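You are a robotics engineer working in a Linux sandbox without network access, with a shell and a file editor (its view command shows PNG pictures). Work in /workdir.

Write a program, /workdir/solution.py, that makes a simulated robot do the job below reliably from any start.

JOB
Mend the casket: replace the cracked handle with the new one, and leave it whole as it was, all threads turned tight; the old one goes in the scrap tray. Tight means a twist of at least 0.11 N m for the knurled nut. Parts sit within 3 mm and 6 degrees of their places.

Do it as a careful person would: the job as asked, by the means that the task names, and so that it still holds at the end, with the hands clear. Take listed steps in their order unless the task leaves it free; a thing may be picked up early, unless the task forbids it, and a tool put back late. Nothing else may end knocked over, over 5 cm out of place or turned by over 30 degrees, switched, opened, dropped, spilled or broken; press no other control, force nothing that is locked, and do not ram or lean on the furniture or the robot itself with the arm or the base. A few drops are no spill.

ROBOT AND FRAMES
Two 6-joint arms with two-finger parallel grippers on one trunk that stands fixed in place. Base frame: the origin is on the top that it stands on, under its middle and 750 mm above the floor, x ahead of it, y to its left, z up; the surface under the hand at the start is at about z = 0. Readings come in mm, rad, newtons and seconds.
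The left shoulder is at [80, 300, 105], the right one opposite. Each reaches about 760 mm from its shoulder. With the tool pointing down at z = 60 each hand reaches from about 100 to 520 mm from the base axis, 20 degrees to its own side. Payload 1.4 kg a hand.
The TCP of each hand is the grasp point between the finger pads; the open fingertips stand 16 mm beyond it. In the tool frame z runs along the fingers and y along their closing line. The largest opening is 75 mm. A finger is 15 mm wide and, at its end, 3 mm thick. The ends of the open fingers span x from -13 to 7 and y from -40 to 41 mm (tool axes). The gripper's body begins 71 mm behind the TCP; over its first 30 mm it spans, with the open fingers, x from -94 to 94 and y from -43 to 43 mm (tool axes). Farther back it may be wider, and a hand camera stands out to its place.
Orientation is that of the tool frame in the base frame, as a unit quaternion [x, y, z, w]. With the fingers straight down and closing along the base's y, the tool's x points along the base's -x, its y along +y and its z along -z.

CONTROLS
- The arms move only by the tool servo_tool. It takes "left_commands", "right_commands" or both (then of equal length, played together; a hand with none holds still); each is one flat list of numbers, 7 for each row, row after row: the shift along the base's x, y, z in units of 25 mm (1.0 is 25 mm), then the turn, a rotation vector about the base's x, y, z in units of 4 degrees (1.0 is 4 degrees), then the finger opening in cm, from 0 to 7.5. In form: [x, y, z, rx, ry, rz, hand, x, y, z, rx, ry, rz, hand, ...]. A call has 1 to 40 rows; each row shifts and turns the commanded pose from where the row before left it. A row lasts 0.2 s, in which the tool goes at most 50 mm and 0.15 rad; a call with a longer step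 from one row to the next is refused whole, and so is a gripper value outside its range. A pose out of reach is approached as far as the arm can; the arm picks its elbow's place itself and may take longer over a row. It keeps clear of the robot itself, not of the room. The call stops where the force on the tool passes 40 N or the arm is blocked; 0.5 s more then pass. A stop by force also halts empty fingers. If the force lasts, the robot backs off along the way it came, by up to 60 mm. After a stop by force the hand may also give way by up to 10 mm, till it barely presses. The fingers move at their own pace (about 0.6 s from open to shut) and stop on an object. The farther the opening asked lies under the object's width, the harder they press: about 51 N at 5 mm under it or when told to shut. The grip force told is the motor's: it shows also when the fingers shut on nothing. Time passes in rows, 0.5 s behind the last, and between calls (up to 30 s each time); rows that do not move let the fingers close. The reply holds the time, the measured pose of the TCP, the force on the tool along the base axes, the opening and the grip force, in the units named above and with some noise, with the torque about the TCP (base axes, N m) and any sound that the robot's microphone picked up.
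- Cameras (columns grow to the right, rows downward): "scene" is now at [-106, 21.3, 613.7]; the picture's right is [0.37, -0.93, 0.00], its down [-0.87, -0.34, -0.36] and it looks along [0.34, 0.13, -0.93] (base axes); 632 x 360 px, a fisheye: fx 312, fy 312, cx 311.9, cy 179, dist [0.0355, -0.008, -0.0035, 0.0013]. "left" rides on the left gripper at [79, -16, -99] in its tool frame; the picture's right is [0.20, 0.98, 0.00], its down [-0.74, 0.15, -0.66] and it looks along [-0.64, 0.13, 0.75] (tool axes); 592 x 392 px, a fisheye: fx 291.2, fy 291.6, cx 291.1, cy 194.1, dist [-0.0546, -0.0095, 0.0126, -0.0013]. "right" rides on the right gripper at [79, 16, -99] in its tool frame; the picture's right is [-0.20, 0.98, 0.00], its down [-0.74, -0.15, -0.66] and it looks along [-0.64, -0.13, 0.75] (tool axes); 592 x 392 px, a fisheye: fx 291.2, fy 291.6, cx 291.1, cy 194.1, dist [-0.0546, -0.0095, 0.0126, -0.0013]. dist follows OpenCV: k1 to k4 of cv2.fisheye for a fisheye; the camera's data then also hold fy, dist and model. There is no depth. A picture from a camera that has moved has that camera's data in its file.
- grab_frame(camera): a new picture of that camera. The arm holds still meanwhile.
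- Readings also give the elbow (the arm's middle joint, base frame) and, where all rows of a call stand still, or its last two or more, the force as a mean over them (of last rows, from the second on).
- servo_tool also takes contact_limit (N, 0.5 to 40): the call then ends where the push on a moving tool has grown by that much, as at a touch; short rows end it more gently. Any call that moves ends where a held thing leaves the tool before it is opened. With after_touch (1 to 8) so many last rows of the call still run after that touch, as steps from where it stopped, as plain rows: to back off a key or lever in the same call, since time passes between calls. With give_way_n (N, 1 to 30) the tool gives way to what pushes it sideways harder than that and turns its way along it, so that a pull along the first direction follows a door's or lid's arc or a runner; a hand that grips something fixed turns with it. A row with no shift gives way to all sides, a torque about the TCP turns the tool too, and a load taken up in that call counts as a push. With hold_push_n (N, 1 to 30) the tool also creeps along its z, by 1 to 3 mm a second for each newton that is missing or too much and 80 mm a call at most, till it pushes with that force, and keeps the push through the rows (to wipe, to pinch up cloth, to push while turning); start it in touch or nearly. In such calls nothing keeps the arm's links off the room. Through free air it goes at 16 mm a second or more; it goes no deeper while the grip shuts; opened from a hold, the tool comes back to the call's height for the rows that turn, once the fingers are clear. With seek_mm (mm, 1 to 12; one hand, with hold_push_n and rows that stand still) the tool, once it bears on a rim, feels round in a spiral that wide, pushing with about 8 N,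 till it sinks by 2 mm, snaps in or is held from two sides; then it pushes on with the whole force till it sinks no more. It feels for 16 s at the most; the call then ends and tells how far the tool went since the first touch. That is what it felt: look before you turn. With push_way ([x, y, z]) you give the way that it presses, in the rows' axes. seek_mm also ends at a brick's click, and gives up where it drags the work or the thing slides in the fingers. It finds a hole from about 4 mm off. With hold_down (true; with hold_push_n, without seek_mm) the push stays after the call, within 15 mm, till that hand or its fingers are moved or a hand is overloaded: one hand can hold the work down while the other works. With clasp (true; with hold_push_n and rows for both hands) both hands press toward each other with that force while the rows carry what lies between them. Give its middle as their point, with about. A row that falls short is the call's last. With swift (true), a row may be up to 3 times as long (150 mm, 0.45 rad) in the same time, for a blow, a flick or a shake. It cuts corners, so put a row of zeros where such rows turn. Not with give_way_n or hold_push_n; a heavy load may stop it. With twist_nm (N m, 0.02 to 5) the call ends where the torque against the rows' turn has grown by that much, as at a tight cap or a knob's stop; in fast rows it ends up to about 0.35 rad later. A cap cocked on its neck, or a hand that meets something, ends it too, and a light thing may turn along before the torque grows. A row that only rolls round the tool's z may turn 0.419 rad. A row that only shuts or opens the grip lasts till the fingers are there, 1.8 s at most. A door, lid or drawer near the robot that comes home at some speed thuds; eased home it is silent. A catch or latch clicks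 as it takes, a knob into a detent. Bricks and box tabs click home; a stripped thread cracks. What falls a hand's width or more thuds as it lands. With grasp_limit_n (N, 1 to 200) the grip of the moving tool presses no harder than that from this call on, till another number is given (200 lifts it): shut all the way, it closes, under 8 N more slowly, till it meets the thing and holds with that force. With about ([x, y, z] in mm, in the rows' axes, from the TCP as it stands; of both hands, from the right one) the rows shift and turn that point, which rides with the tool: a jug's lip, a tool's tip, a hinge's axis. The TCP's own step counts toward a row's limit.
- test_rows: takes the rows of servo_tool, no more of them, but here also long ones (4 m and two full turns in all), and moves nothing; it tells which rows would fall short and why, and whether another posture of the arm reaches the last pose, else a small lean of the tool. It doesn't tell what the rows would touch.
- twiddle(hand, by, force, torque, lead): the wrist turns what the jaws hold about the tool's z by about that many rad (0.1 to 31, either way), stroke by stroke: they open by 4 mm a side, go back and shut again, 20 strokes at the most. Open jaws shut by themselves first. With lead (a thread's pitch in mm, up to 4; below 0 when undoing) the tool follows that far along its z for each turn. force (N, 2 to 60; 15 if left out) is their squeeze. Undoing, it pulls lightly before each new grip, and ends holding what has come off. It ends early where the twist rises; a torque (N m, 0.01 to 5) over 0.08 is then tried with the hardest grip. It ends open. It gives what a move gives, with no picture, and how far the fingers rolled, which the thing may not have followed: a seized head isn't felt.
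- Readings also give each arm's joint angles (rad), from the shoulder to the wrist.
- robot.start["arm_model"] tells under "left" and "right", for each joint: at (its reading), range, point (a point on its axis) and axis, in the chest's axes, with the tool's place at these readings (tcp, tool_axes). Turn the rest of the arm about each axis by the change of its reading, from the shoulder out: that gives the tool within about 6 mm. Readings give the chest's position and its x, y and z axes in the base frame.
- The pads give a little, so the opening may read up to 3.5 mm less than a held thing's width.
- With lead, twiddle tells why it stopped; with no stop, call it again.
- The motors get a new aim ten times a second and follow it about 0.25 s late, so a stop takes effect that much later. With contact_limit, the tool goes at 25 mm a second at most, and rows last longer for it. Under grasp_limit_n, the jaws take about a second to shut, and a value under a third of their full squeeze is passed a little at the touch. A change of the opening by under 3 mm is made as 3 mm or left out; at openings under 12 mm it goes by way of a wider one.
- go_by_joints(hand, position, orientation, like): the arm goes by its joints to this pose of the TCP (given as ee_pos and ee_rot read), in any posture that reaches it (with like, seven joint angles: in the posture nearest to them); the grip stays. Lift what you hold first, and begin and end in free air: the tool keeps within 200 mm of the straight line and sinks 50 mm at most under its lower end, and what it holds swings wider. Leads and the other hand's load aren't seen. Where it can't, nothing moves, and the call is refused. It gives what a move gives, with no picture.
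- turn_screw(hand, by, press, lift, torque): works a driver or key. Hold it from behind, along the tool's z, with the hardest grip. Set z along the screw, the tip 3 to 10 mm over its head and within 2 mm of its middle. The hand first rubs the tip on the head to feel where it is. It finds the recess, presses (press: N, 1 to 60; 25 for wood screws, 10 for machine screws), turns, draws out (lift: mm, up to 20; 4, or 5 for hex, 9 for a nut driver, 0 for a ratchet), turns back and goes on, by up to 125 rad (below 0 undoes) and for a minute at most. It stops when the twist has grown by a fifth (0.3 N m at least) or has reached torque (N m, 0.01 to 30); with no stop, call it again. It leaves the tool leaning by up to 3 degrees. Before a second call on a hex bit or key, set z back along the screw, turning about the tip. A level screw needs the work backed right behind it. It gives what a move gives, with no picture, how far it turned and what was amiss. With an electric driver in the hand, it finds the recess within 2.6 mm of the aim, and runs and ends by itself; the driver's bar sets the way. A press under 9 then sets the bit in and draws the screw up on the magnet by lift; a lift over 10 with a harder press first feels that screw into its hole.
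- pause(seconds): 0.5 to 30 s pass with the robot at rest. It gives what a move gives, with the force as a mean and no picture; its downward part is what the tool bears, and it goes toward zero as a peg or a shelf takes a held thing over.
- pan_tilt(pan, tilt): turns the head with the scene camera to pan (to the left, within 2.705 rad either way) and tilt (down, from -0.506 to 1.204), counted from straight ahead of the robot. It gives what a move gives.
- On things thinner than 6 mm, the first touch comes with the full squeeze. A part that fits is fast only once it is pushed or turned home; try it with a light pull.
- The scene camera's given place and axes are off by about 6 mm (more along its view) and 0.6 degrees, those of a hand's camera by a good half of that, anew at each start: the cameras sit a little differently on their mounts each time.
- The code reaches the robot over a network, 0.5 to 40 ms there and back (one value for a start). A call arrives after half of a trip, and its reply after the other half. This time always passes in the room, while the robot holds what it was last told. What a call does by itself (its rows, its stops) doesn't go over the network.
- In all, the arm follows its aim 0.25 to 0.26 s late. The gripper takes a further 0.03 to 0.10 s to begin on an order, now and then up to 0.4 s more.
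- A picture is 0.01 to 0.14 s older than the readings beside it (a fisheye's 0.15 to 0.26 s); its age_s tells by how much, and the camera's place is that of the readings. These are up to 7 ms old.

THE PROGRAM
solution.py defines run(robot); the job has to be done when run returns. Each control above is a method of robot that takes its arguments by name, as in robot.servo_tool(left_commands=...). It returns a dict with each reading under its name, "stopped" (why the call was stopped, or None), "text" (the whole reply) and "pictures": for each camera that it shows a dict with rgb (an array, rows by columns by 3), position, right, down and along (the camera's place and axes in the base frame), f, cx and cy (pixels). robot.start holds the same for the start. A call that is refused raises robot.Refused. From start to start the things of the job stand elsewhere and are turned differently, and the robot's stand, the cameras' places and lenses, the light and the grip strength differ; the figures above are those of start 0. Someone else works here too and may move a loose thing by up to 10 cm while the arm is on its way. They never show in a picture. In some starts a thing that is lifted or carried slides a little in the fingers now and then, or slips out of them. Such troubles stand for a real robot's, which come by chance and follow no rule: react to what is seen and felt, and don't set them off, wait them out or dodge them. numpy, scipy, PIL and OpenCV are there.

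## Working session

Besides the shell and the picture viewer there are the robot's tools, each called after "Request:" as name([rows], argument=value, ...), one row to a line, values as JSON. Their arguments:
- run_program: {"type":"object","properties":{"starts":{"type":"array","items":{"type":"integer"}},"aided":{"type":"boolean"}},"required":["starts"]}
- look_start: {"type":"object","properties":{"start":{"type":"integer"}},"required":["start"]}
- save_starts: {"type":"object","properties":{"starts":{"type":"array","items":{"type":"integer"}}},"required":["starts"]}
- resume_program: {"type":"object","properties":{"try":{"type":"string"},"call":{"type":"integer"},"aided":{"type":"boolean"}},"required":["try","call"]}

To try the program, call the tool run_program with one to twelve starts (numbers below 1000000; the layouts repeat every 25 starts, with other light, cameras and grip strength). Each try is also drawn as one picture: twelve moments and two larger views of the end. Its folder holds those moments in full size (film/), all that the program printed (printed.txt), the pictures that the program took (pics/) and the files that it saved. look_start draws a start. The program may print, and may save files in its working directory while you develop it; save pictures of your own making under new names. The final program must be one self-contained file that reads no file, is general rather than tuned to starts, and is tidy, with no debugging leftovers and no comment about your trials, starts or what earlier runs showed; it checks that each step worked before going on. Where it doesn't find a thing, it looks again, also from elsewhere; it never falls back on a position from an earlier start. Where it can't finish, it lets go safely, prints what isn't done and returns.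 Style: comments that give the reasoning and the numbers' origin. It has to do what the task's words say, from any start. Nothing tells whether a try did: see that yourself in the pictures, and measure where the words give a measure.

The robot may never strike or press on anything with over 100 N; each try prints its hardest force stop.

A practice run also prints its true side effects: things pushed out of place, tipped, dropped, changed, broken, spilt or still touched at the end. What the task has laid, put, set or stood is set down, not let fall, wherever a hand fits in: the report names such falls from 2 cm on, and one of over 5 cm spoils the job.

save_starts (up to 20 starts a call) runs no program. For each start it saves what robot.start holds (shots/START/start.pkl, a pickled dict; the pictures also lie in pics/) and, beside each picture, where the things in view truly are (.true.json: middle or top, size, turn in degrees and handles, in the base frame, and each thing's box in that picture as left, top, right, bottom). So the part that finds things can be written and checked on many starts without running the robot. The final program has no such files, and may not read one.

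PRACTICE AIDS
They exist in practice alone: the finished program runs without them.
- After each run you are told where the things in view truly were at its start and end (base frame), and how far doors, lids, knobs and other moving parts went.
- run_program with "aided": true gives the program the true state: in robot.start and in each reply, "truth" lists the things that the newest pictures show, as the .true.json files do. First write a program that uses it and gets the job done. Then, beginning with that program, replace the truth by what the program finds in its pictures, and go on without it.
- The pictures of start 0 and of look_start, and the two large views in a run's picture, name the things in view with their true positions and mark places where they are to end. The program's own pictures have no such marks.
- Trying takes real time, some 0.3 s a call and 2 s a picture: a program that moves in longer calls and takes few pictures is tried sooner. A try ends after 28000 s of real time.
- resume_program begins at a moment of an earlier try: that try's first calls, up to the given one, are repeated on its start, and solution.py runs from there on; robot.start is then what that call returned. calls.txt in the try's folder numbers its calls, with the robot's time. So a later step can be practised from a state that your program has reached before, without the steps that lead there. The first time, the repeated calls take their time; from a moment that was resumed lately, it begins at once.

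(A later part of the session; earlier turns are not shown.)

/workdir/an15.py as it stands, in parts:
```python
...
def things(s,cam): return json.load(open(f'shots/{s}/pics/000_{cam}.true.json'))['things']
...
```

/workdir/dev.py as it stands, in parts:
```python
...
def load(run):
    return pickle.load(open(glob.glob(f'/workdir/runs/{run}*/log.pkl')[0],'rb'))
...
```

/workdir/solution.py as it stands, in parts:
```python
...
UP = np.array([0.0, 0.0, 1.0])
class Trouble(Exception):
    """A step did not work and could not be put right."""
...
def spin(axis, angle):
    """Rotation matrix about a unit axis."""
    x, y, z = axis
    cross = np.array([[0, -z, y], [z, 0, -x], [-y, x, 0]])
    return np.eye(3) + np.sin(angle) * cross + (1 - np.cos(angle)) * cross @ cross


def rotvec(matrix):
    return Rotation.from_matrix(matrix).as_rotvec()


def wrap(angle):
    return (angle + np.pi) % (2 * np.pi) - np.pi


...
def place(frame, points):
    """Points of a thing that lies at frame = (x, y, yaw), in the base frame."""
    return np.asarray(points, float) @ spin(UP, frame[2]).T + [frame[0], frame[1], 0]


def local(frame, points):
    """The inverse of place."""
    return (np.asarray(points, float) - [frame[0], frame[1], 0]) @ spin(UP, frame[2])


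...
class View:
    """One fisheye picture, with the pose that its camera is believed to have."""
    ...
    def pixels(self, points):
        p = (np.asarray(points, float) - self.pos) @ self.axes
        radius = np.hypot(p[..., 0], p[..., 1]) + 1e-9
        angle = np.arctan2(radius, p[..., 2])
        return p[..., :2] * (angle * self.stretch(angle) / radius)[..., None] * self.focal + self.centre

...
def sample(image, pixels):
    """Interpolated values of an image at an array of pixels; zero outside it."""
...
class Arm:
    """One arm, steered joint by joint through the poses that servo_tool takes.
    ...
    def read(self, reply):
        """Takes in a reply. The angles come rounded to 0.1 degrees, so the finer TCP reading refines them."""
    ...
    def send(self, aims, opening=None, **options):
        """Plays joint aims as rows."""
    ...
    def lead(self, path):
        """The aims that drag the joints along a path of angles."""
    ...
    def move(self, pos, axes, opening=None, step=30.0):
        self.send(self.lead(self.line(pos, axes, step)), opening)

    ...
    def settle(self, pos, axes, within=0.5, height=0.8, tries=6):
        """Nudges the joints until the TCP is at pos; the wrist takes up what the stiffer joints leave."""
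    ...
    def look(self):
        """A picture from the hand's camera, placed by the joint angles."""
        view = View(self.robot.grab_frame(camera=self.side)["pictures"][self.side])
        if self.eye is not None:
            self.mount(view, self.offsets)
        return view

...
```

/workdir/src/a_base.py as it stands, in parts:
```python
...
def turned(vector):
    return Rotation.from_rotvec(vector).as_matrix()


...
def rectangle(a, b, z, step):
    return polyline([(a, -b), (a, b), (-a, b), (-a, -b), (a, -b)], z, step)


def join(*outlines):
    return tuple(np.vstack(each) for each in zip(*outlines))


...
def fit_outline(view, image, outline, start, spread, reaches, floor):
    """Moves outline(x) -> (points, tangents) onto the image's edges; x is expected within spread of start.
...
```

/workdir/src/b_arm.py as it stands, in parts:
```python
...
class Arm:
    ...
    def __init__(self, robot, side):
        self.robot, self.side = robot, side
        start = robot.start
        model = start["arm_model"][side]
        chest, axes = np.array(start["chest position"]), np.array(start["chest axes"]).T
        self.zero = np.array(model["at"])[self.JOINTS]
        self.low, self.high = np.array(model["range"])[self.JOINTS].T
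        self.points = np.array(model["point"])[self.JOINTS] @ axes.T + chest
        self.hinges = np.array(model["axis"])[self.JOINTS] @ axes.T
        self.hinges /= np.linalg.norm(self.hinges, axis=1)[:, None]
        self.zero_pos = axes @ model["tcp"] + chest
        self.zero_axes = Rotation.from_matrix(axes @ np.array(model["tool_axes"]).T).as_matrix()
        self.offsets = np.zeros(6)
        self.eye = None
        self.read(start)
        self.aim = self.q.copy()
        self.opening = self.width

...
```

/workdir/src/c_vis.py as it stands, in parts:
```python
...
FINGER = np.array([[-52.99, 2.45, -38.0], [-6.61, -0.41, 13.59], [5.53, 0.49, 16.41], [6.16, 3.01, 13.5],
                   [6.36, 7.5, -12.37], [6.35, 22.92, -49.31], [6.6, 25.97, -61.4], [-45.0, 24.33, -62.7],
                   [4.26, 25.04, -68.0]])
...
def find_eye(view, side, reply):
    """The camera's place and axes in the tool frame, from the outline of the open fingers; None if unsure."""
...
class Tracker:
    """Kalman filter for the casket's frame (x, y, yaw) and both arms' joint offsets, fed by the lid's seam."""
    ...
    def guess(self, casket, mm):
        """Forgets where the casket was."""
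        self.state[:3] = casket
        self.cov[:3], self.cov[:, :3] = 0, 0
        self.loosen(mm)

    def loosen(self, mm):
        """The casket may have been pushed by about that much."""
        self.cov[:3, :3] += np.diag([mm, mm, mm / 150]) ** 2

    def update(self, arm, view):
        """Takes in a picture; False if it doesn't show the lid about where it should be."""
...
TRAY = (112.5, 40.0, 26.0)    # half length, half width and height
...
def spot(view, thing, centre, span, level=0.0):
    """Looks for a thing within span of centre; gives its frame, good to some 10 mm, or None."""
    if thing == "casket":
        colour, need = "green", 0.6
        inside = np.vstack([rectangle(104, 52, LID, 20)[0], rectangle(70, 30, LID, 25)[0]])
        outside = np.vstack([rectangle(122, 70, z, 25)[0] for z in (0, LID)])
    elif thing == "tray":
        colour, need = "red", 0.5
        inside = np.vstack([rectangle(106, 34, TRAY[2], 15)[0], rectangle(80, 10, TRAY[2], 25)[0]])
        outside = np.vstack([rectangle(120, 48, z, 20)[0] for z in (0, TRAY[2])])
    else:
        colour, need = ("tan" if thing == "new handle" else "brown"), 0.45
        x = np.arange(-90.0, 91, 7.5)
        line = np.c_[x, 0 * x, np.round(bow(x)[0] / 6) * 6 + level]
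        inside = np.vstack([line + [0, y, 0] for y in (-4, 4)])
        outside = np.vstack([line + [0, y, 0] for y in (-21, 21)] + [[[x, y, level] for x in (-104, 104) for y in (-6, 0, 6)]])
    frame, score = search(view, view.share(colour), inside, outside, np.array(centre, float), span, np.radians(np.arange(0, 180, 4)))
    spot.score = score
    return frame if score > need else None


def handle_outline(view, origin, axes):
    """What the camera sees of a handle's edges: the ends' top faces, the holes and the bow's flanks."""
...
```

```bash
cd /workdir && sed -i 's/colour, need = "green", 0.6/colour, need = "green", 0.45/' src/c_vis.py && cat >> src/c_vis.py <<'E'
def uncovered(view, arm, points):
    """Which points the fingers and the palm leave in sight."""
    point, axes = arm.frame()
    mask = np.ones(view.light.shape, np.float32)
    for sign in (-1, 1):
        corners = (FINGER + [0, arm.width / 2, -PINCH]) * [1, sign, 1]
        cloud = (corners[:, None, None] + np.linspace(0, 1, 4)[:, None] * (corners - corners[:, None])[:, :, None]).reshape(-1, 3)
        hull = cv2.convexHull(view.pixels(cloud @ axes.T + point).round().astype(np.int32))
        cv2.fillConvexPoly(mask, hull, 0)
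    mask[300:] = 0
    return sample(cv2.erode(mask, np.ones((7, 7))), view.pixels(points)) > 0.5


def fit_handle(view, arm, colour, origin, axes, spread, reaches):
    """A handle's pose near (origin, axes), and the share of its visible outline that was found."""
    def pose(x):
        return origin + axes @ x[:3], axes @ turned(x[3:])

    shown = uncovered(view, arm, handle_outline(view, origin, axes)[0])
    image = view.share(colour) * (np.clip(view.rgb[..., 0] / np.percentile(view.rgb[..., 0], 90), 0, 1) if colour == "tan" else 1)
    x, on = fit_outline(view, cv2.GaussianBlur(image.astype(np.float32), (0, 0), 0.6),
                        lambda x: [each[shown] for each in handle_outline(view, *pose(x))], np.zeros(6), spread, reaches, 0.05)
    return *pose(x), on.sum() / max(shown.sum(), 60)


def fit_tray(view, arm, frame):
    """The tray's frame and floor level near a first guess, and the share of its rim that was found."""
    rim, along = rectangle(*TRAY, 4)
    straight = (np.abs(rim[:, :2]) < np.array(TRAY[:2]) - 8).any(1)
    shown = straight & uncovered(view, arm, place(frame, rim))
    x, on = fit_outline(view, view.share("red"), lambda x: (place(x, rim[shown]) + x[3] * UP, along[shown] @ spin(UP, x[2]).T),
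                        np.r_[frame, 0], [8, 8, 0.05, 4], (14, 7, 3), 0.05)
    return x[:3], x[3], on.sum() / max(shown.sum(), 60)


E
cat > src/d_job.py <<'E'
# ---------------------------------------------------------------- the job

PITCH = 1.0
TURNS = 6.0
PARTS = {"nut": dict(height=13.0, width=25.0, grip=8.0, seat=LID + TAB + 8), "collar": dict(height=8.0, width=27.0, grip=6.5, seat=LID + TAB)}
HOVER = 112.0
GRIP_X = -25.0


class Job:
    def __init__(self, robot):
        self.robot = robot
        self.arms = [Arm(robot, side) for side in ("left", "right")]
        self.tracker = Tracker(self.arms)
        self.things = {}
        self.parked = {}

    def lid(self, x, y, z):
        return place(self.tracker.casket, [x, y, z])

    def within_reach(self, pose, arm=None):
        """The pose, leaning away from the arm's foot by as much as the wrist needs."""
        arm, pose = arm or self.arm, np.array(pose, float)
        for extra in np.arange(0, 0.7, 0.05):
            out = arm.bearing(pose) - pose[3]
            leaning = pose + np.r_[0, 0, 0, 0, np.cos(out), np.sin(out)] * extra
            if arm.room(leaning) > 0.06:
                return leaning
        raise Trouble(f"{np.round(pose[:3])} is out of reach")

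    def park(self, arm):
        pose = arm.pose()
        side = np.sign(arm.points[0, 1])
        away = np.r_[arm.points[0, :2] + [230, 110 * side], 170, 0.45 * side, 0.2, 0]
        arm.move(self.within_reach(np.r_[pose[:2], max(pose[2], 135), pose[3:]], arm), away)

    def survey(self):
        for arm in self.arms:
            self.park(arm)
        self.robot.pan_tilt(pan=0.0, tilt=1.2)
        self.robot.pause(seconds=0.5)
        view = View(self.robot.grab_frame(camera="scene")["pictures"]["scene"])
        for thing in ("casket", "tray", "new handle"):
            self.things[thing] = spot(view, thing, (280, 110), (200, 340))
            note(thing, self.things[thing], spot.score)

    def fix(self, tag=""):
        self.view = self.arm.look()
        ok = self.tracker.update(self.arm, self.view)
        report(self, tag, ok)
        return ok

    def prepare(self):
        for arm in self.arms:
            arm.eye = find_eye(View(self.robot.start["pictures"][arm.side]), arm.side, self.robot.start)
        self.survey()
        self.arm = arm = self.arms[0]
        casket = self.things["casket"]
        self.tracker.guess(casket, 15)
        bearing = arm.bearing(casket)
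        for turn in (0.5, -0.5):
            arm.move(self.within_reach([*self.lid(0, 0, 135), bearing + turn, 0, 0]), opening=75)
            self.fix("first")
            if turn > 0:
                shift = self.tracker.casket[:2] - casket[:2]
                for thing in ("tray", "new handle"):
                    self.things[thing][:2] += shift

    def over(self, x, y, z, yaw, lean, opening=None, tilt=0.0):
        """Brings the pinch point to a place in the casket's frame, checked by a picture."""
        for _ in range(3):
            self.arm.move(self.within_reach([*self.lid(x, y, z), yaw, lean, tilt]), opening=opening)
            self.fix("over")
            if np.linalg.norm(self.arm.frame()[0] - self.lid(x, y, z)) < 4:
                return

    def down(self, x, y, z, yaw, lean, within=0.7):
        pose = np.r_[self.lid(x, y, z), yaw, lean, 0]
        self.arm.move(pose, step=8)
        note("settle", self.arm.settle(pose, within))

    def stance(self, points, avoid=None):
        """The least lean, and a yaw, with which the hand can stand at all these points."""
        bearing = self.arm.bearing(np.mean(points, 0))
        for lean in np.arange(0, 0.55, 0.05):
            for yaw in bearing + np.array([0, 0.3, -0.3, 0.6, -0.6, 0.9, -0.9]):
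                if avoid is not None and abs(np.cos(yaw - avoid)) < 0.6:
                    continue
                if min(self.arm.room([*p, yaw, lean, 0]) for p in points) > 0.08:
                    return yaw, lean
        raise Trouble("the casket is out of reach")

    def sweep(self, stud, also):
        """The lean and the range of yaw for strokes at a stud."""
        point = self.lid(stud * STUD_X, 0, 92)
        yaws = self.arm.bearing(point) + np.arange(-1.8, 1.81, 0.15)
        best = (0,)
        for lean in np.arange(0, 0.5, 0.07):
            free = np.array([self.arm.room([*point, yaw, lean, 0]) > 0.08 for yaw in yaws])
            middle = len(yaws) // 2
            if free[middle] and all(self.arm.room([*p, yaws[middle], lean, 0]) > 0.06 for p in also):
                low, high = middle - np.r_[free[middle::-1], False].argmin() + 1, middle + np.r_[free[middle:], False].argmin() - 1
                best = max(best, (yaws[high] - yaws[low] - 2 * lean, lean, yaws[low], yaws[high]))
        if best[0] <= 0:
            raise Trouble("a nut is out of reach")
        return best[1:]

    def stroke(self, stud, z, lean, start, end, force, rise, **options):
        """Lets go of the nut, swings back to the yaw start, takes hold and turns to the yaw end."""
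        arm = self.arm
        first = np.r_[self.lid(stud * STUD_X, 0, z), start, lean, 0]
        last = np.r_[self.lid(stud * STUD_X, 0, z + rise), end, lean, 0]
        back, forth = arm.path(arm.pose(), first, 30, SPEED), arm.path(first, last, 30, SPEED)
        path = [arm.q, *back, back[-1], back[-1], *forth]
        openings = [35] * (len(back) + 2) + [0] * (len(forth) + 1)
        return arm.send(arm.lead(path), openings, grasp_limit_n=force, swift=True, **options)

    def unscrew(self, stud):
        arm, x = self.arm, stud * STUD_X
        lean, low, high = self.sweep(stud, [self.lid(x, 0, 102), self.lid(stud * 50, 40, 102)])
        note("sweep", lean, low, high)
        middle = (low + high) / 2
        for yaw in (high, low):
            self.over(x, 0, HOVER, yaw, lean, 38)
        z = 83 + 3 * lean
        self.down(x, 0, z, low, lean)
        count = int(np.ceil((TURNS + 0.3) * 2 * np.pi / (high - low)))
        rise = PITCH * (high - low) / (2 * np.pi)
        for k in range(count):
            stop = self.stroke(stud, z, lean, low, high if k < count - 1 else high, 20, rise)
            z += rise
            report(self, f"stroke {k} {stop}", None)
            if k % 4 == 0:
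                self.tracker.loosen(1)
                self.fix("turned")
        self.stroke(stud, z, lean, low, middle, 20, 0)
        self.fix("free")
        self.carry_off("nut", stud, middle, lean, z - 81, 40)

    def carry_off(self, kind, stud, yaw, lean, grip, y):
        arm = self.arm
        top = STUD_TOP + 5 + grip
        arm.move([*self.lid(stud * STUD_X, 0, top), yaw, lean, 0], step=6)
        self.fix("lifted " + kind)
        arm.move([*self.lid(stud * 50, y, top), yaw, lean, 0], [*self.lid(stud * 50, y, LID + grip + 4), yaw, lean, 0], step=12)
        self.fix("above")
        arm.move([*self.lid(stud * 50, y, LID + grip - 1), yaw, lean, 0], step=3)
        arm.grip(37)
        self.fix("put")
        arm.move(self.within_reach([*self.lid(stud * 50, y, HOVER), yaw, lean, 0]), step=15)
        self.parked[kind, stud] = (stud * 50, y)

    def take(self, kind, x, y, bottom, yaw, lean):
        grip = PARTS[kind]["grip"] + 3 * lean
        self.over(x, y, HOVER, yaw, lean, 38)
        self.down(x, y, bottom + grip, yaw, lean)
        self.fix("at " + kind)
        self.arm.grip(0, grasp_limit_n=20)
        self.fix("shut")
        return self.arm.frame()[0][2] - bottom

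    def remove_collar(self, stud):
        x = stud * STUD_X
        yaw, lean = self.stance([self.lid(x, 0, 100), self.lid(stud * 50, -40, 100)], self.tracker.casket[2])
        grip = self.take("collar", x, 0, LID + TAB, yaw, lean)
        self.carry_off("collar", stud, yaw, lean, grip, -40)

    def put_on(self, kind, stud, yaw, lean, bottom):
        arm, x = self.arm, stud * STUD_X
        px, py = self.parked.pop((kind, stud))
        grip = self.take(kind, px, py, LID, yaw, lean)
        top = STUD_TOP + 3 + grip
        arm.move([*self.lid(px, py, top + 2), yaw, lean, 0], [*self.lid(x, 0, top + 2), yaw, lean, 0], step=12)
        self.fix("carried")
        self.down(x, 0, top - 1, yaw, lean, 0.35)
        self.fix("aligned")
        arm.move([*self.lid(x, 0, max(STUD_TOP - 6, bottom - 1.5) + grip), yaw, lean, 0], step=2)
        self.fix("entered")
        if kind == "collar":
            arm.move([*self.lid(x, 0, bottom + grip - 1), yaw, lean, 0], step=4)
            arm.grip(37)
            self.fix("seated")
            arm.move(self.within_reach([*self.lid(x, 0, HOVER), yaw, lean, 0]), step=15)
        return grip

    def fit_collar(self, stud):
        yaw, lean = self.stance([self.lid(stud * STUD_X, 0, 100), self.lid(*self.parked["collar", stud], 100)], self.tracker.casket[2])
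        self.put_on("collar", stud, yaw, lean, LID + TAB)

    def screw_on(self, stud):
        arm, x = self.arm, stud * STUD_X
        lean, low, high = self.sweep(stud, [self.lid(x, 0, 102), self.lid(*self.parked["nut", stud], 102)])
        middle = (low + high) / 2
        grip = self.put_on("nut", stud, middle, lean, 81)
        z = 81 + grip - 1.5
        arm.move([*self.lid(x, 0, z), low, lean, 0])
        self.fix("started")
        rise = -PITCH * (high - low) / (2 * np.pi)
        z = 89 + 3 * lean
        for k in range(int(7 * 2 * np.pi / (high - low))):
            stop = self.stroke(stud, max(z, 83 + 3 * lean), lean, high, low, 6, rise, twist_nm=0.15)
            z += rise
            report(self, f"stroke {k} {stop}", None)
            if k % 4 == 0 or stop:
                self.tracker.loosen(1)
                self.fix("turned")
            if stop:
                break
        arm.grip(37)
        pose = arm.pose()
        arm.move(self.within_reach([*self.lid(x, 0, HOVER), *pose[3:]]), step=15)

    def plan_carry(self, source, low, target, high, offset):
        """How to hold a handle so that it can be taken at source and laid at target."""
        arm, best = self.arm, (np.inf,)
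        for lean in np.arange(0, 0.45, 0.1):
            for tilt in (0, 0.12, -0.12, 0.24, -0.24):
                ends = []
                for frame, heights in ((source, low), (target, high)):
                    ways = []
                    for flip in (0, np.pi):
                        yaw = arm.bearing(frame) + wrap(frame[2] + flip - arm.bearing(frame))
                        room = min(arm.room([*place((*frame[:2], yaw), [offset, 0, z + 26]), yaw, lean, tilt]) for z in heights)
                        ways.append((min(room, 0.25), -abs(yaw - arm.bearing(frame)), yaw))
                    ends.append(max(ways))
                if min(ends)[0] > 0.07:
                    best = min(best, (lean + 2 * abs(tilt), ends[0][2], ends[1][2], lean, tilt))
        if len(best) == 1:
            raise Trouble("a handle is out of reach")
        return best[1:]

    def scrap(self):
        arm, tray = self.arm, self.things["tray"]
        yaw, yaw2, lean, tilt = self.plan_carry(self.tracker.casket, (LID, 92), tray, (4, 40), 0)
        note("plan", yaw, yaw2, lean, tilt)
        self.over(0, 0, HOVER + 3, yaw, lean, 36, tilt)
        yaw += wrap(2 * (self.tracker.casket[2] - yaw)) / 2
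        pose = np.r_[self.lid(0, 0, LID + 27), yaw, lean, tilt]
        arm.move(pose, step=8)
        arm.settle(pose, 0.8)
        arm.grip(0, grasp_limit_n=30)
        self.fix("old handle")
        arm.move(pose + [0, 0, 30, 0, 0, 0], step=6)
        self.fix("old lifted")
        arm.move(self.within_reach([*place((*tray[:2], yaw2), [-40, 0, 120]), yaw2, lean, tilt]))
        view = arm.look()
        tray = spot(view, "tray", tray, 100)
        note(tray, spot.score)
        tray, level, share = fit_tray(view, arm, tray)
        note("tray", tray, level, share)
        yaw2 += wrap(2 * (tray[2] - yaw2)) / 2
        arm.move([*tray[:2], 70, yaw2, lean, tilt])
        view = arm.look()
        note("tray", fit_tray(view, arm, tray))
        arm.move([*tray[:2], level + 4 + 27 - 2, yaw2, lean, tilt], step=8)
        report(self, "in tray", None)
        arm.grip(36)
        arm.move([*tray[:2], 125, yaw2, lean, tilt], step=20)
        arm.look()

    def renew(self):
        arm, frame = self.arm, self.things["new handle"]
        yaw, yaw2, lean, tilt = self.plan_carry(frame, (0, 20), self.tracker.casket, (LID, 92), GRIP_X)
        note("plan", yaw, yaw2, lean, tilt)
        arm.move(self.within_reach([*place((*frame[:2], yaw), [-45, 0, 125]), yaw, lean, tilt]), opening=75)
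        view = arm.look()
        frame = spot(view, "new handle", frame, 120)
        yaw += wrap(2 * (frame[2] - yaw)) / 2
        origin, axes = np.r_[frame[:2], 0], spin(UP, yaw)
        for z, opening, reaches in ((55, 60, (12, 6, 3)), (26, 40, (5, 3))):
            origin, axes, share = fit_handle(view, arm, "tan", origin, axes, [5, 5, 5, 0.01, 0.01, 0.05], reaches)
            note("handle", origin, rotvec(axes), share)
            yaw += wrap(np.arctan2(axes[1, 0], axes[0, 0]) - yaw)
            pose = np.r_[origin + axes @ [GRIP_X, 0, 0] + z * UP, yaw, lean, tilt]
            if z > 30:
                arm.move(self.within_reach(np.r_[pose[:2], 125, pose[3:]]), self.within_reach(pose), opening=opening, step=20)
                view = arm.look()
            else:
                arm.move(pose, opening=opening, step=8)
        arm.settle(pose, 0.8)
        point, tool = arm.frame()
        self.held = tool.T @ (origin - point), tool.T @ axes
        arm.grip(0, grasp_limit_n=40)
        self.in_hand(arm.look())
        arm.move(self.within_reach(pose + [0, 0, 25, 0, 0, 0]), step=10)
        lifted = self.within_reach(np.r_[pose[:2], 122, pose[3:]])
        lifted[2] += 120 * abs(lifted[4] - lean)
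        arm.move(self.within_reach(lifted), self.handle_pose(yaw2, 94))
        self.fix("handle over")
        self.in_hand(self.view)
        for bottom in (87, 86):
            pose = self.handle_pose(yaw2, bottom)
            arm.move(pose, step=4)
            note(arm.settle(pose, 0.35))
            self.fix("handle aligned")
            self.in_hand(self.view)
        arm.move(self.handle_pose(yaw2, 78), step=2)
        self.fix("handle entered")
        self.in_hand(self.view)
        arm.move(self.handle_pose(yaw2, LID - 1), step=4)
        self.fix("handle seated")
        self.in_hand(self.view)
        arm.grip(36)
        pose = arm.pose()
        arm.move(self.within_reach(np.r_[pose[:2], HOVER + 3, pose[3:]]), step=15)
        self.fix("handle left")

    def in_hand(self, view):
        point, tool = self.arm.frame()
        origin, axes, share = fit_handle(view, self.arm, "tan", point + tool @ self.held[0], tool @ self.held[1], [3, 1, 3, 0.04, 0.04, 0.02], (6, 3, 2))
        self.held = tool.T @ (origin - point), tool.T @ axes
        note("in hand", self.held[0], rotvec(self.held[1] @ np.diag([-1, 1, -1])) * 57.3, share, "holes", [local(self.tracker.casket, origin + axes @ [s, 0, 0]) for s in (-80, 80)])

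    def handle_pose(self, yaw, bottom):
        yaw += wrap(2 * (self.tracker.casket[2] - yaw)) / 2
        tool = spin(UP, yaw) @ self.held[1].T
        turn, pitch, tilt = Rotation.from_matrix(tool @ np.diag([-1.0, 1.0, -1.0])).as_euler("ZYX")
        return np.r_[self.lid(0, 0, bottom) - tool @ self.held[0], yaw + wrap(turn - yaw), -pitch, tilt]

    def steps(self):
        return [(self.prepare,), (self.unscrew, 1), (self.remove_collar, 1), (self.unscrew, -1), (self.remove_collar, -1), (self.scrap,), (self.renew,),
                (self.fit_collar, 1), (self.fit_collar, -1), (self.screw_on, 1), (self.screw_on, -1), (self.park, self.arms[0])]


E
cat > src/z_dev.py <<'E'
import pickle, time, traceback, os
np.set_printoptions(precision=2, suppress=True, linewidth=250)
SPEED = 0.24
class Logged:
    def __init__(s, robot):
        s._r = robot; s.log = [('start', {}, {k: v for k, v in robot.start.items()})]; s.start = robot.start; s.Refused = robot.Refused
    def __getattr__(s, name):
        f = getattr(s._r, name)
        def g(**kw):
            t = time.time(); r = f(**kw); s.log.append((name, kw, dict(r, real=time.time() - t)))
            if 'heard' in r['text'] or 'sound' in r['text']: print('SOUND', [l for l in r['text'].split('\n') if 'heard' in l or 'sound' in l])
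            return r
        return g
def note(*a): print('   ', *a)
def report(job, tag, ok):
    a, T = job.arm, job.tracker
    tr = [t for t in a.reply.get('truth', []) if 'centre' in t]
    c = [t for t in tr if t['name'] == 'green casket']
    s = ''
    if c:
        f = [*c[0]['centre'][:2], T.casket[2] + wrap(2 * (np.radians(c[0]['yaw']) - T.casket[2])) / 2]
        s = f"cask {c[0]['centre']} {c[0]['yaw']} {c[0]['tilt']} " + ' '.join(f"{t['name'].split()[0 if 'handle' in t['name'][4:] else 1][:3]}{local(f, t['centre']).round().astype(int)}{t['yaw']:.0f}/{t['tilt']}" for t in tr if t['name'] in ('knurled nut', 'handle collar', 'cracked handle', 'new handle') and np.linalg.norm(t['centre'][:2] - a.frame()[0][:2]) < 45)
    print(f"{len(job.robot.log) - 1 + job.base} t{a.reply['time_s']:.0f} {tag}", '' if ok is None else (ok, *np.round(T.quality).astype(int).tolist()), 'pinch', local(T.casket, a.frame()[0]).round(1), 'w', a.width, 'F', a.force, 'Mz', a.moment[2], s)
    if ok is not None:
        job.robot.log[-1][2]['meta'] = dict(tag=tag, casket=T.casket.copy(), offsets=a.offsets.copy(), q=a.q.copy(), width=a.width, eye=a.eye, truth=tr, side=a.side)
def dump(job, k):
    st = dict(k=k, calls=len(job.robot.log) - 1 + job.base, start=job.start0, things=job.things, parked=job.parked, T=(job.tracker.state, job.tracker.cov),
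              arms=[(a.eye, a.offsets, a.aim, a.opening, job.tracker.last[a]) for a in job.arms], side=job.arms.index(job.arm))
    pickle.dump(st, open(f'state{k}.pkl', 'wb')); print('== step', k, 'done at call', st['calls'])
def run(robot):
    robot = Logged(robot); first = 0; t0 = time.time()
    try:
        if RESUME:
            st = pickle.load(open(RESUME, 'rb')); now = robot.start; robot.start = st['start']
            job = Job(robot); job.things, job.parked = st['things'], st['parked']; job.tracker.state, job.tracker.cov = st['T']
            now = robot.pause(seconds=0.5)
            for a, v in zip(job.arms, st['arms']):
                a.eye, a.offsets, a.aim, a.opening, job.tracker.last[a] = v; a.read(now)
            job.arm = job.arms[st['side']]; first = st['k'] + 1; job.base = st['calls']
        else:
            job = Job(robot); job.base = 0
        job.start0 = robot.start
        for k, (f, *args) in enumerate(job.steps()):
            if first <= k <= LAST:
                f(*args); dump(job, k)
    except Exception: traceback.print_exc(file=sys.stdout)
    pickle.dump(robot.log, open('log.pkl', 'wb'))
    print('real', time.time() - t0, 'cpu', time.process_time())
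import sys
E
cat > build.sh <<'E'
#!/bin/bash
# usage: build.sh [last step] [resume state file]
cd /workdir; cat src/[a-h]_*.py src/z_dev.py > solution.py
echo "LAST = ${1:-99}" >> solution.py
if [ -n "$2" ]; then echo "RESUME = '/workdir/$2'" >> solution.py; else echo "RESUME = None" >> solution.py; fi
python3 -m py_compile solution.py && rm -rf __pycache__; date
E
chmod +x build.sh; ./build.sh 0
```

```text
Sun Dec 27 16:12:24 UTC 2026
```

Request:
run_program(starts=[3,7,9,16], aided=true)

```text
start 3: the program ran to its end; ended at 16 s after 11 calls; force stops 0; side effects: none; picture: runs/010_start3/film.png
truly, at the start (base frame, mm): green casket middle [164.0, 38.0, 42.0], turned -115.0 degrees; new handle middle [381.0, 48.0, 18.0], turned 144.0 degrees; knurled nut middle [199.0, 110.0, 81.0], turned -115.0 degrees; knurled nut middle [132.0, -35.0, 81.0], turned -115.0 degrees; cracked handle middle [166.0, 37.0, 79.0], turned -115.0 degrees; scrap tray top [245.0, 267.0, 4.0], turned -90.0 degrees; leather rosette middle [417.0, -255.0, 27.0], turned -90.0 degrees; corner guard middle [352.0, -288.0, 21.0], turned 180.0 degrees; peg board middle [357.0, -255.0, 15.0], turned -90.0 degrees; corner guard middle [352.0, -222.0, 21.0], turned 90.0 degrees; corner guard middle [292.0, -288.0, 21.0], turned 180.0 degrees; beeswax stick middle [370.0, 420.0, 28.0], turned -82.0 degrees; corner guard middle [292.0, -222.0, 21.0], turned 90.0 degrees; scrap tray middle [245.0, 267.0, 13.0], turned -90.0 degrees; black spindle nut middle [290.0, 410.0, 8.0], turned -90.0 degrees; red box bag middle [395.0, -480.0, 56.0], turned -90.0 degrees
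truly, at the end (base frame, mm): green casket middle [164.0, 38.0, 42.0], turned -115.0 degrees; new handle middle [381.0, 48.0, 18.0], turned 144.0 degrees; handle collar middle [199.0, 110.0, 71.0], turned -115.0 degrees; handle collar middle [132.0, -35.0, 71.0], turned -115.0 degrees; knurled nut middle [199.0, 110.0, 81.0], turned -115.0 degrees; knurled nut middle [132.0, -35.0, 81.0], turned -115.0 degrees; cracked handle middle [166.0, 37.0, 79.0], turned -115.0 degrees; scrap tray top [245.0, 267.0, 4.0], turned -90.0 degrees; red box bag middle [395.0, -480.0, 56.0], turned -90.0 degrees; corner guard middle [292.0, -288.0, 21.0], turned 180.0 degrees; corner guard middle [352.0, -288.0, 21.0], turned 180.0 degrees; peg board middle [357.0, -255.0, 15.0], turned -90.0 degrees; corner guard middle [292.0, -222.0, 21.0], turned 90.0 degrees; corner guard middle [352.0, -222.0, 21.0], turned 90.0 degrees; leather rosette middle [417.0, -255.0, 27.0], turned -90.0 degrees; scrap tray middle [245.0, 267.0, 13.0], turned -90.0 degrees
    casket [151.    44.     1.12] 0.6048220992088318
    tray [229. 269.   0.] 0.7756033539772034
    new handle [367.    56.     2.51] 0.9299504160881042
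8 t12 first (True, 656, 167, 8, 2) pinch [ 13.4  18.1 131.3] w 74.9 F [-0.9  4.1 -1.7] Mz 0.03 cask [164.0, 38.0, 42.0] -115.0 0 cra[ 0 -2 79]-115/0
11 t16 first (True, 591, 70, 22, 9) pinch [  0.8   2.6 134.1] w 74.9 F [-1.1  4.6 -1.9] Mz 0.04 cask [164.0, 38.0, 42.0] -115.0 0 cra[ 0 -2 79]-115/0
== step 0 done at call 11
real 9.306346654891968 cpu 1.650998834

start 7: the program ran to its end; ended at 15 s after 11 calls; force stops 0; side effects: none; picture: runs/010_start7/film.png
truly, at the start (base frame, mm): green casket middle [332.0, 116.0, 42.0], turned -84.0 degrees; new handle middle [154.0, 261.0, 18.0], turned -100.0 degrees; handle collar middle [325.0, 196.0, 71.0], turned -84.0 degrees; knurled nut middle [325.0, 196.0, 81.0], turned -84.0 degrees; knurled nut middle [342.0, 36.0, 81.0], turned -84.0 degrees; cracked handle middle [333.0, 116.0, 79.0], turned -84.0 degrees; scrap tray top [245.0, 417.0, 4.0], turned -90.0 degrees; red box bag middle [395.0, -330.0, 56.0], turned -90.0 degrees; corner guard middle [352.0, -138.0, 21.0], turned 180.0 degrees; leaflet middle [576.0, 199.0, 133.0], turned -79.0 degrees; corner guard middle [292.0, -138.0, 21.0], turned 180.0 degrees; leather rosette middle [417.0, -105.0, 27.0], turned -90.0 degrees; scrap tray middle [245.0, 417.0, 13.0], turned -90.0 degrees; peg board middle [357.0, -105.0, 15.0], turned -90.0 degrees; leaflet middle [639.0, -330.0, 133.0], turned -90.0 degrees; corner guard middle [352.0, -72.0, 21.0], turned 90.0 degrees
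truly, at the end (base frame, mm): green casket middle [332.0, 116.0, 42.0], turned -84.0 degrees; new handle middle [154.0, 261.0, 18.0], turned -100.0 degrees; handle collar middle [325.0, 196.0, 71.0], turned -84.0 degrees; handle collar middle [342.0, 36.0, 71.0], turned -84.0 degrees; knurled nut middle [325.0, 196.0, 81.0], turned -84.0 degrees; knurled nut middle [342.0, 36.0, 81.0], turned -84.0 degrees; cracked handle middle [333.0, 116.0, 79.0], turned -84.0 degrees; red box bag middle [395.0, -330.0, 56.0], turned -90.0 degrees; corner guard middle [352.0, -72.0, 21.0], turned 90.0 degrees; corner guard middle [292.0, -72.0, 21.0], turned 90.0 degrees; leaflet middle [576.0, 199.0, 133.0], turned -79.0 degrees; peg board middle [357.0, -105.0, 15.0], turned -90.0 degrees; leather rosette middle [417.0, -105.0, 27.0], turned -90.0 degrees; corner guard middle [352.0, -138.0, 21.0], turned 180.0 degrees; corner guard middle [292.0, -138.0, 21.0], turned 180.0 degrees; masking frame middle [355.0, -700.0, 16.0], turned 0.0 degrees
    casket [334.   122.     1.68] 0.7362805604934692
    tray [274.   416.     0.07] 0.5317090153694153
    new handle [160.  269.    1.4] 0.935034990310669
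8 t11 first (True, 721, 180, 22, 2) pinch [ 11.4  -3.6 136. ] w 74.9 F [-6.1  4.1 -3.2] Mz -0.05 cask [332.0, 116.0, 42.0] -84.0 0 cra[ 0 -1 79]-84/0
11 t15 first (True, 640, 91, 17, 2) pinch [  0.1   1.2 133.2] w 74.9 F [ 3.5 -1.3  1.7] Mz 0.05 cask [332.0, 116.0, 42.0] -84.0 0 cra[ 0 -1 79]-84/0
== step 0 done at call 11
real 8.878342866897583 cpu 1.702336724

start 9: the program ran to its end; ended at 0 s after 1 calls; force stops 0; side effects: none; picture: runs/010_start9/film.png
truly, at the start (base frame, mm): green casket middle [357.0, 20.0, 42.0], turned -91.0 degrees; new handle middle [169.0, 99.0, 18.0], turned 137.0 degrees; handle collar middle [360.0, 100.0, 71.0], turned -91.0 degrees; handle collar middle [357.0, -60.0, 71.0], turned -91.0 degrees; knurled nut middle [360.0, 100.0, 81.0], turned -91.0 degrees; knurled nut middle [357.0, -60.0, 81.0], turned -91.0 degrees; cracked handle middle [359.0, 20.0, 79.0], turned -91.0 degrees; scrap tray top [245.0, 317.0, 4.0], turned -90.0 degrees; corner guard middle [352.0, -238.0, 21.0], turned 180.0 degrees; leather rosette middle [417.0, -205.0, 27.0], turned -90.0 degrees; red box bag middle [395.0, -430.0, 56.0], turned -90.0 degrees; peg board middle [357.0, -205.0, 15.0], turned -90.0 degrees; corner guard middle [292.0, -238.0, 21.0], turned 180.0 degrees; corner guard middle [352.0, -172.0, 21.0], turned 90.0 degrees; scrap tray middle [245.0, 317.0, 13.0], turned -90.0 degrees; corner guard middle [292.0, -172.0, 21.0], turned 90.0 degrees
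truly, at the end (base frame, mm): green casket middle [357.0, 20.0, 42.0], turned -91.0 degrees; new handle middle [169.0, 99.0, 18.0], turned 137.0 degrees; handle collar middle [360.0, 100.0, 71.0], turned -91.0 degrees; handle collar middle [357.0, -60.0, 71.0], turned -91.0 degrees; knurled nut middle [360.0, 100.0, 81.0], turned -91.0 degrees; knurled nut middle [357.0, -60.0, 81.0], turned -91.0 degrees; cracked handle middle [359.0, 20.0, 79.0], turned -91.0 degrees; scrap tray top [245.0, 317.0, 4.0], turned -90.0 degrees; corner guard middle [352.0, -238.0, 21.0], turned 180.0 degrees; leather rosette middle [417.0, -205.0, 27.0], turned -90.0 degrees; red box bag middle [395.0, -430.0, 56.0], turned -90.0 degrees; peg board middle [357.0, -205.0, 15.0], turned -90.0 degrees; corner guard middle [292.0, -238.0, 21.0], turned 180.0 degrees; corner guard middle [352.0, -172.0, 21.0], turned 90.0 degrees; scrap tray middle [245.0, 317.0, 13.0], turned -90.0 degrees; corner guard middle [292.0, -172.0, 21.0], turned 90.0 degrees
Traceback (most recent call last):
  File "solution.py", line 1009, in run
    f(*args); dump(job, k)
    ~^^^^^^^
  File "solution.py", line 696, in prepare
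    self.survey()
    ~~~~~~~~~~~^^
  File "solution.py", line 679, in survey
    self.park(arm)
    ~~~~~~~~~^^^^^
  File "solution.py", line 675, in park
    arm.move(self.within_reach(np.r_[pose[:2], max(pose[2], 135), pose[3:]], arm), away)
    ~~~~~~~~^^^^^^^^^^^^^^^^^^^^^^^^^^^^^^^^^^^^^^^^^^^^^^^^^^^^^^^^^^^^^^^^^^^^^^^^^^^^
  File "solution.py", line 377, in move
    stop = self.send(self.lead(path), opening, **options)
  File "solution.py", line 335, in send
    reply = self.robot.servo_tool(**self.rows(aims[k:k + 40], openings[k:k + 40]), **options)
  File "solution.py", line 974, in g
    t = time.time(); r = f(**kw); s.log.append((name, kw, dict(r, real=time.time() - t)))
                         ~^^^^^^
Refused: 7.51 is not a number from 0 to 7.5
real 0.42682409286499023 cpu 0.966882349

start 16: the program ran to its end; ended at 15 s after 11 calls; force stops 0; side effects: none; picture: runs/010_start16/film.png
truly, at the start (base frame, mm): green casket middle [373.0, 259.0, 42.0], turned -106.0 degrees; new handle middle [208.0, 19.0, 18.0], turned 19.0 degrees; handle collar middle [396.0, 336.0, 71.0], turned -106.0 degrees; handle collar middle [352.0, 182.0, 71.0], turned -106.0 degrees; knurled nut middle [396.0, 336.0, 81.0], turned -106.0 degrees; knurled nut middle [352.0, 182.0, 81.0], turned -106.0 degrees; cracked handle middle [374.0, 259.0, 79.0], turned -106.0 degrees; scrap tray top [200.0, 207.0, 4.0], turned -169.0 degrees; red box bag middle [395.0, -330.0, 56.0], turned -90.0 degrees; corner guard middle [352.0, -138.0, 21.0], turned 180.0 degrees; leaflet middle [592.0, 202.0, 133.0], turned -92.0 degrees; corner guard middle [292.0, -138.0, 21.0], turned 180.0 degrees; leather rosette middle [417.0, -105.0, 27.0], turned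 -90.0 degrees; peg board middle [357.0, -105.0, 15.0], turned -90.0 degrees; leaflet middle [639.0, -330.0, 133.0], turned -90.0 degrees; scrap tray middle [200.0, 207.0, 13.0], turned -169.0 degrees
truly, at the end (base frame, mm): green casket middle [373.0, 259.0, 42.0], turned -106.0 degrees; new handle middle [208.0, 19.0, 18.0], turned 19.0 degrees; handle collar middle [396.0, 336.0, 71.0], turned -106.0 degrees; handle collar middle [352.0, 182.0, 71.0], turned -106.0 degrees; knurled nut middle [396.0, 336.0, 81.0], turned -106.0 degrees; knurled nut middle [352.0, 182.0, 81.0], turned -106.0 degrees; cracked handle middle [374.0, 259.0, 79.0], turned -106.0 degrees; scrap tray top [200.0, 207.0, 4.0], turned -169.0 degrees; red box bag middle [395.0, -330.0, 56.0], turned -90.0 degrees; scrap tray middle [200.0, 207.0, 13.0], turned -169.0 degrees; leaflet middle [592.0, 202.0, 133.0], turned -92.0 degrees; corner guard middle [292.0, -138.0, 21.0], turned 180.0 degrees; corner guard middle [352.0, -138.0, 21.0], turned 180.0 degrees; beeswax stick middle [370.0, 570.0, 28.0], turned -82.0 degrees; black spindle nut middle [290.0, 560.0, 8.0], turned -90.0 degrees; masking frame middle [355.0, -700.0, 16.0], turned 0.0 degrees
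    casket [376.   251.     1.26] 0.7172470092773438
    tray [199.   200.     1.75] 0.742452085018158
    new handle [217.    14.     0.35] 0.9143874645233154
8 t10 first (True, 709, 138, 7, 13) pinch [ -5.   -4.8 135.5] w 74.9 F [-5.8  2.1 -3.5] Mz -0.06 cask [373.0, 259.0, 42.0] -106.0 0 cra[ 0 -1 79]-106/0
11 t14 first (True, 731, 183, 18, 6) pinch [ -1.3   4.8 131. ] w 74.9 F [ 6.4 -0.2  3.7] Mz 0.03 cask [373.0, 259.0, 42.0] -106.0 0 cra[ 0 -1 79]-106/0
== step 0 done at call 11
real 9.146224021911621 cpu 1.919866897
```

```bash
cd /workdir; for d in $(ls -d runs/* | tail -4); do echo $d; stat -c '%y' $d/solution.py $d/log.pkl $d/film.png; cat $d/printed.txt; done
```

```text
runs/010_start16
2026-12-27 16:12:39.871804055 +0000
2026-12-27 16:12:50.814114865 +0000
1970-01-01 00:00:00.000000000 +0000
    casket [376.   251.     1.26] 0.7172470092773438
    tray [199.   200.     1.75] 0.742452085018158
    new handle [217.    14.     0.35] 0.9143874645233154
8 t10 first (True, 709, 138, 7, 13) pinch [ -5.   -4.8 135.5] w 74.9 F [-5.8  2.1 -3.5] Mz -0.06 cask [373.0, 259.0, 42.0] -106.0 0 cra[ 0 -1 79]-106/0
11 t14 first (True, 731, 183, 18, 6) pinch [ -1.3   4.8 131. ] w 74.9 F [ 6.4 -0.2  3.7] Mz 0.03 cask [373.0, 259.0, 42.0] -106.0 0 cra[ 0 -1 79]-106/0
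== step 0 done at call 11
real 9.146224021911621 cpu 1.919866897
runs/010_start3
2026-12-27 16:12:40.400569924 +0000
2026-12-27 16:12:51.356037142 +0000
1970-01-01 00:00:00.000000000 +0000
    casket [151.    44.     1.12] 0.6048220992088318
    tray [229. 269.   0.] 0.7756033539772034
    new handle [367.    56.     2.51] 0.9299504160881042
8 t12 first (True, 656, 167, 8, 2) pinch [ 13.4  18.1 131.3] w 74.9 F [-0.9  4.1 -1.7] Mz 0.03 cask [164.0, 38.0, 42.0] -115.0 0 cra[ 0 -2 79]-115/0
11 t16 first (True, 591, 70, 22, 9) pinch [  0.8   2.6 134.1] w 74.9 F [-1.1  4.6 -1.9] Mz 0.04 cask [164.0, 38.0, 42.0] -115.0 0 cra[ 0 -2 79]-115/0
== step 0 done at call 11
real 9.306346654891968 cpu 1.650998834
runs/010_start7
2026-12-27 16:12:40.526986802 +0000
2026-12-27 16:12:51.052878647 +0000
1970-01-01 00:00:00.000000000 +0000
    casket [334.   122.     1.68] 0.7362805604934692
    tray [274.   416.     0.07] 0.5317090153694153
    new handle [160.  269.    1.4] 0.935034990310669
8 t11 first (True, 721, 180, 22, 2) pinch [ 11.4  -3.6 136. ] w 74.9 F [-6.1  4.1 -3.2] Mz -0.05 cask [332.0, 116.0, 42.0] -84.0 0 cra[ 0 -1 79]-84/0
11 t15 first (True, 640, 91, 17, 2) pinch [  0.1   1.2 133.2] w 74.9 F [ 3.5 -1.3  1.7] Mz 0.05 cask [332.0, 116.0, 42.0] -84.0 0 cra[ 0 -1 79]-84/0
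== step 0 done at call 11
real 8.878342866897583 cpu 1.702336724
runs/010_start9
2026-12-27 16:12:40.618811670 +0000
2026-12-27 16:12:42.885031584 +0000
1970-01-01 00:00:00.000000000 +0000
Traceback (most recent call last):
  File "solution.py", line 1009, in run
    f(*args); dump(job, k)
    ~^^^^^^^
  File "solution.py", line 696, in prepare
    self.survey()
    ~~~~~~~~~~~^^
  File "solution.py", line 679, in survey
    self.park(arm)
    ~~~~~~~~~^^^^^
  File "solution.py", line 675, in park
    arm.move(self.within_reach(np.r_[pose[:2], max(pose[2], 135), pose[3:]], arm), away)
    ~~~~~~~~^^^^^^^^^^^^^^^^^^^^^^^^^^^^^^^^^^^^^^^^^^^^^^^^^^^^^^^^^^^^^^^^^^^^^^^^^^^^
  File "solution.py", line 377, in move
    stop = self.send(self.lead(path), opening, **options)
  File "solution.py", line 335, in send
    reply = self.robot.servo_tool(**self.rows(aims[k:k + 40], openings[k:k + 40]), **options)
  File "solution.py", line 974, in g
    t = time.time(); r = f(**kw); s.log.append((name, kw, dict(r, real=time.time() - t)))
                         ~^^^^^^
Refused: 7.51 is not a number from 0 to 7.5
real 0.42682409286499023 cpu 0.966882349
```

```bash
cd /workdir && sed -i 's/self.opening = self.width$/self.opening = 75.0/' src/b_arm.py && python3 - <<'E'
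s=open('/workdir/src/z_dev.py').read()
s=s.replace("    robot = Logged(robot); first = 0; t0 = time.time()\n","    robot = Logged(robot); first = 0; t0 = time.time(); out = sys.stdout; sys.stdout = open('dev.txt', 'w', buffering=1)\n")
s=s.replace("    print('real', time.time() - t0, 'cpu', time.process_time())\n","    print('real', time.time() - t0, 'cpu', time.process_time()); sys.stdout.close(); sys.stdout = out; print(''.join(open('dev.txt').readlines()[-3:])[-300:])\n")
open('/workdir/src/z_dev.py','w').write(s)
E
./build.sh
```

```text
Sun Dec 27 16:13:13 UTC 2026
```

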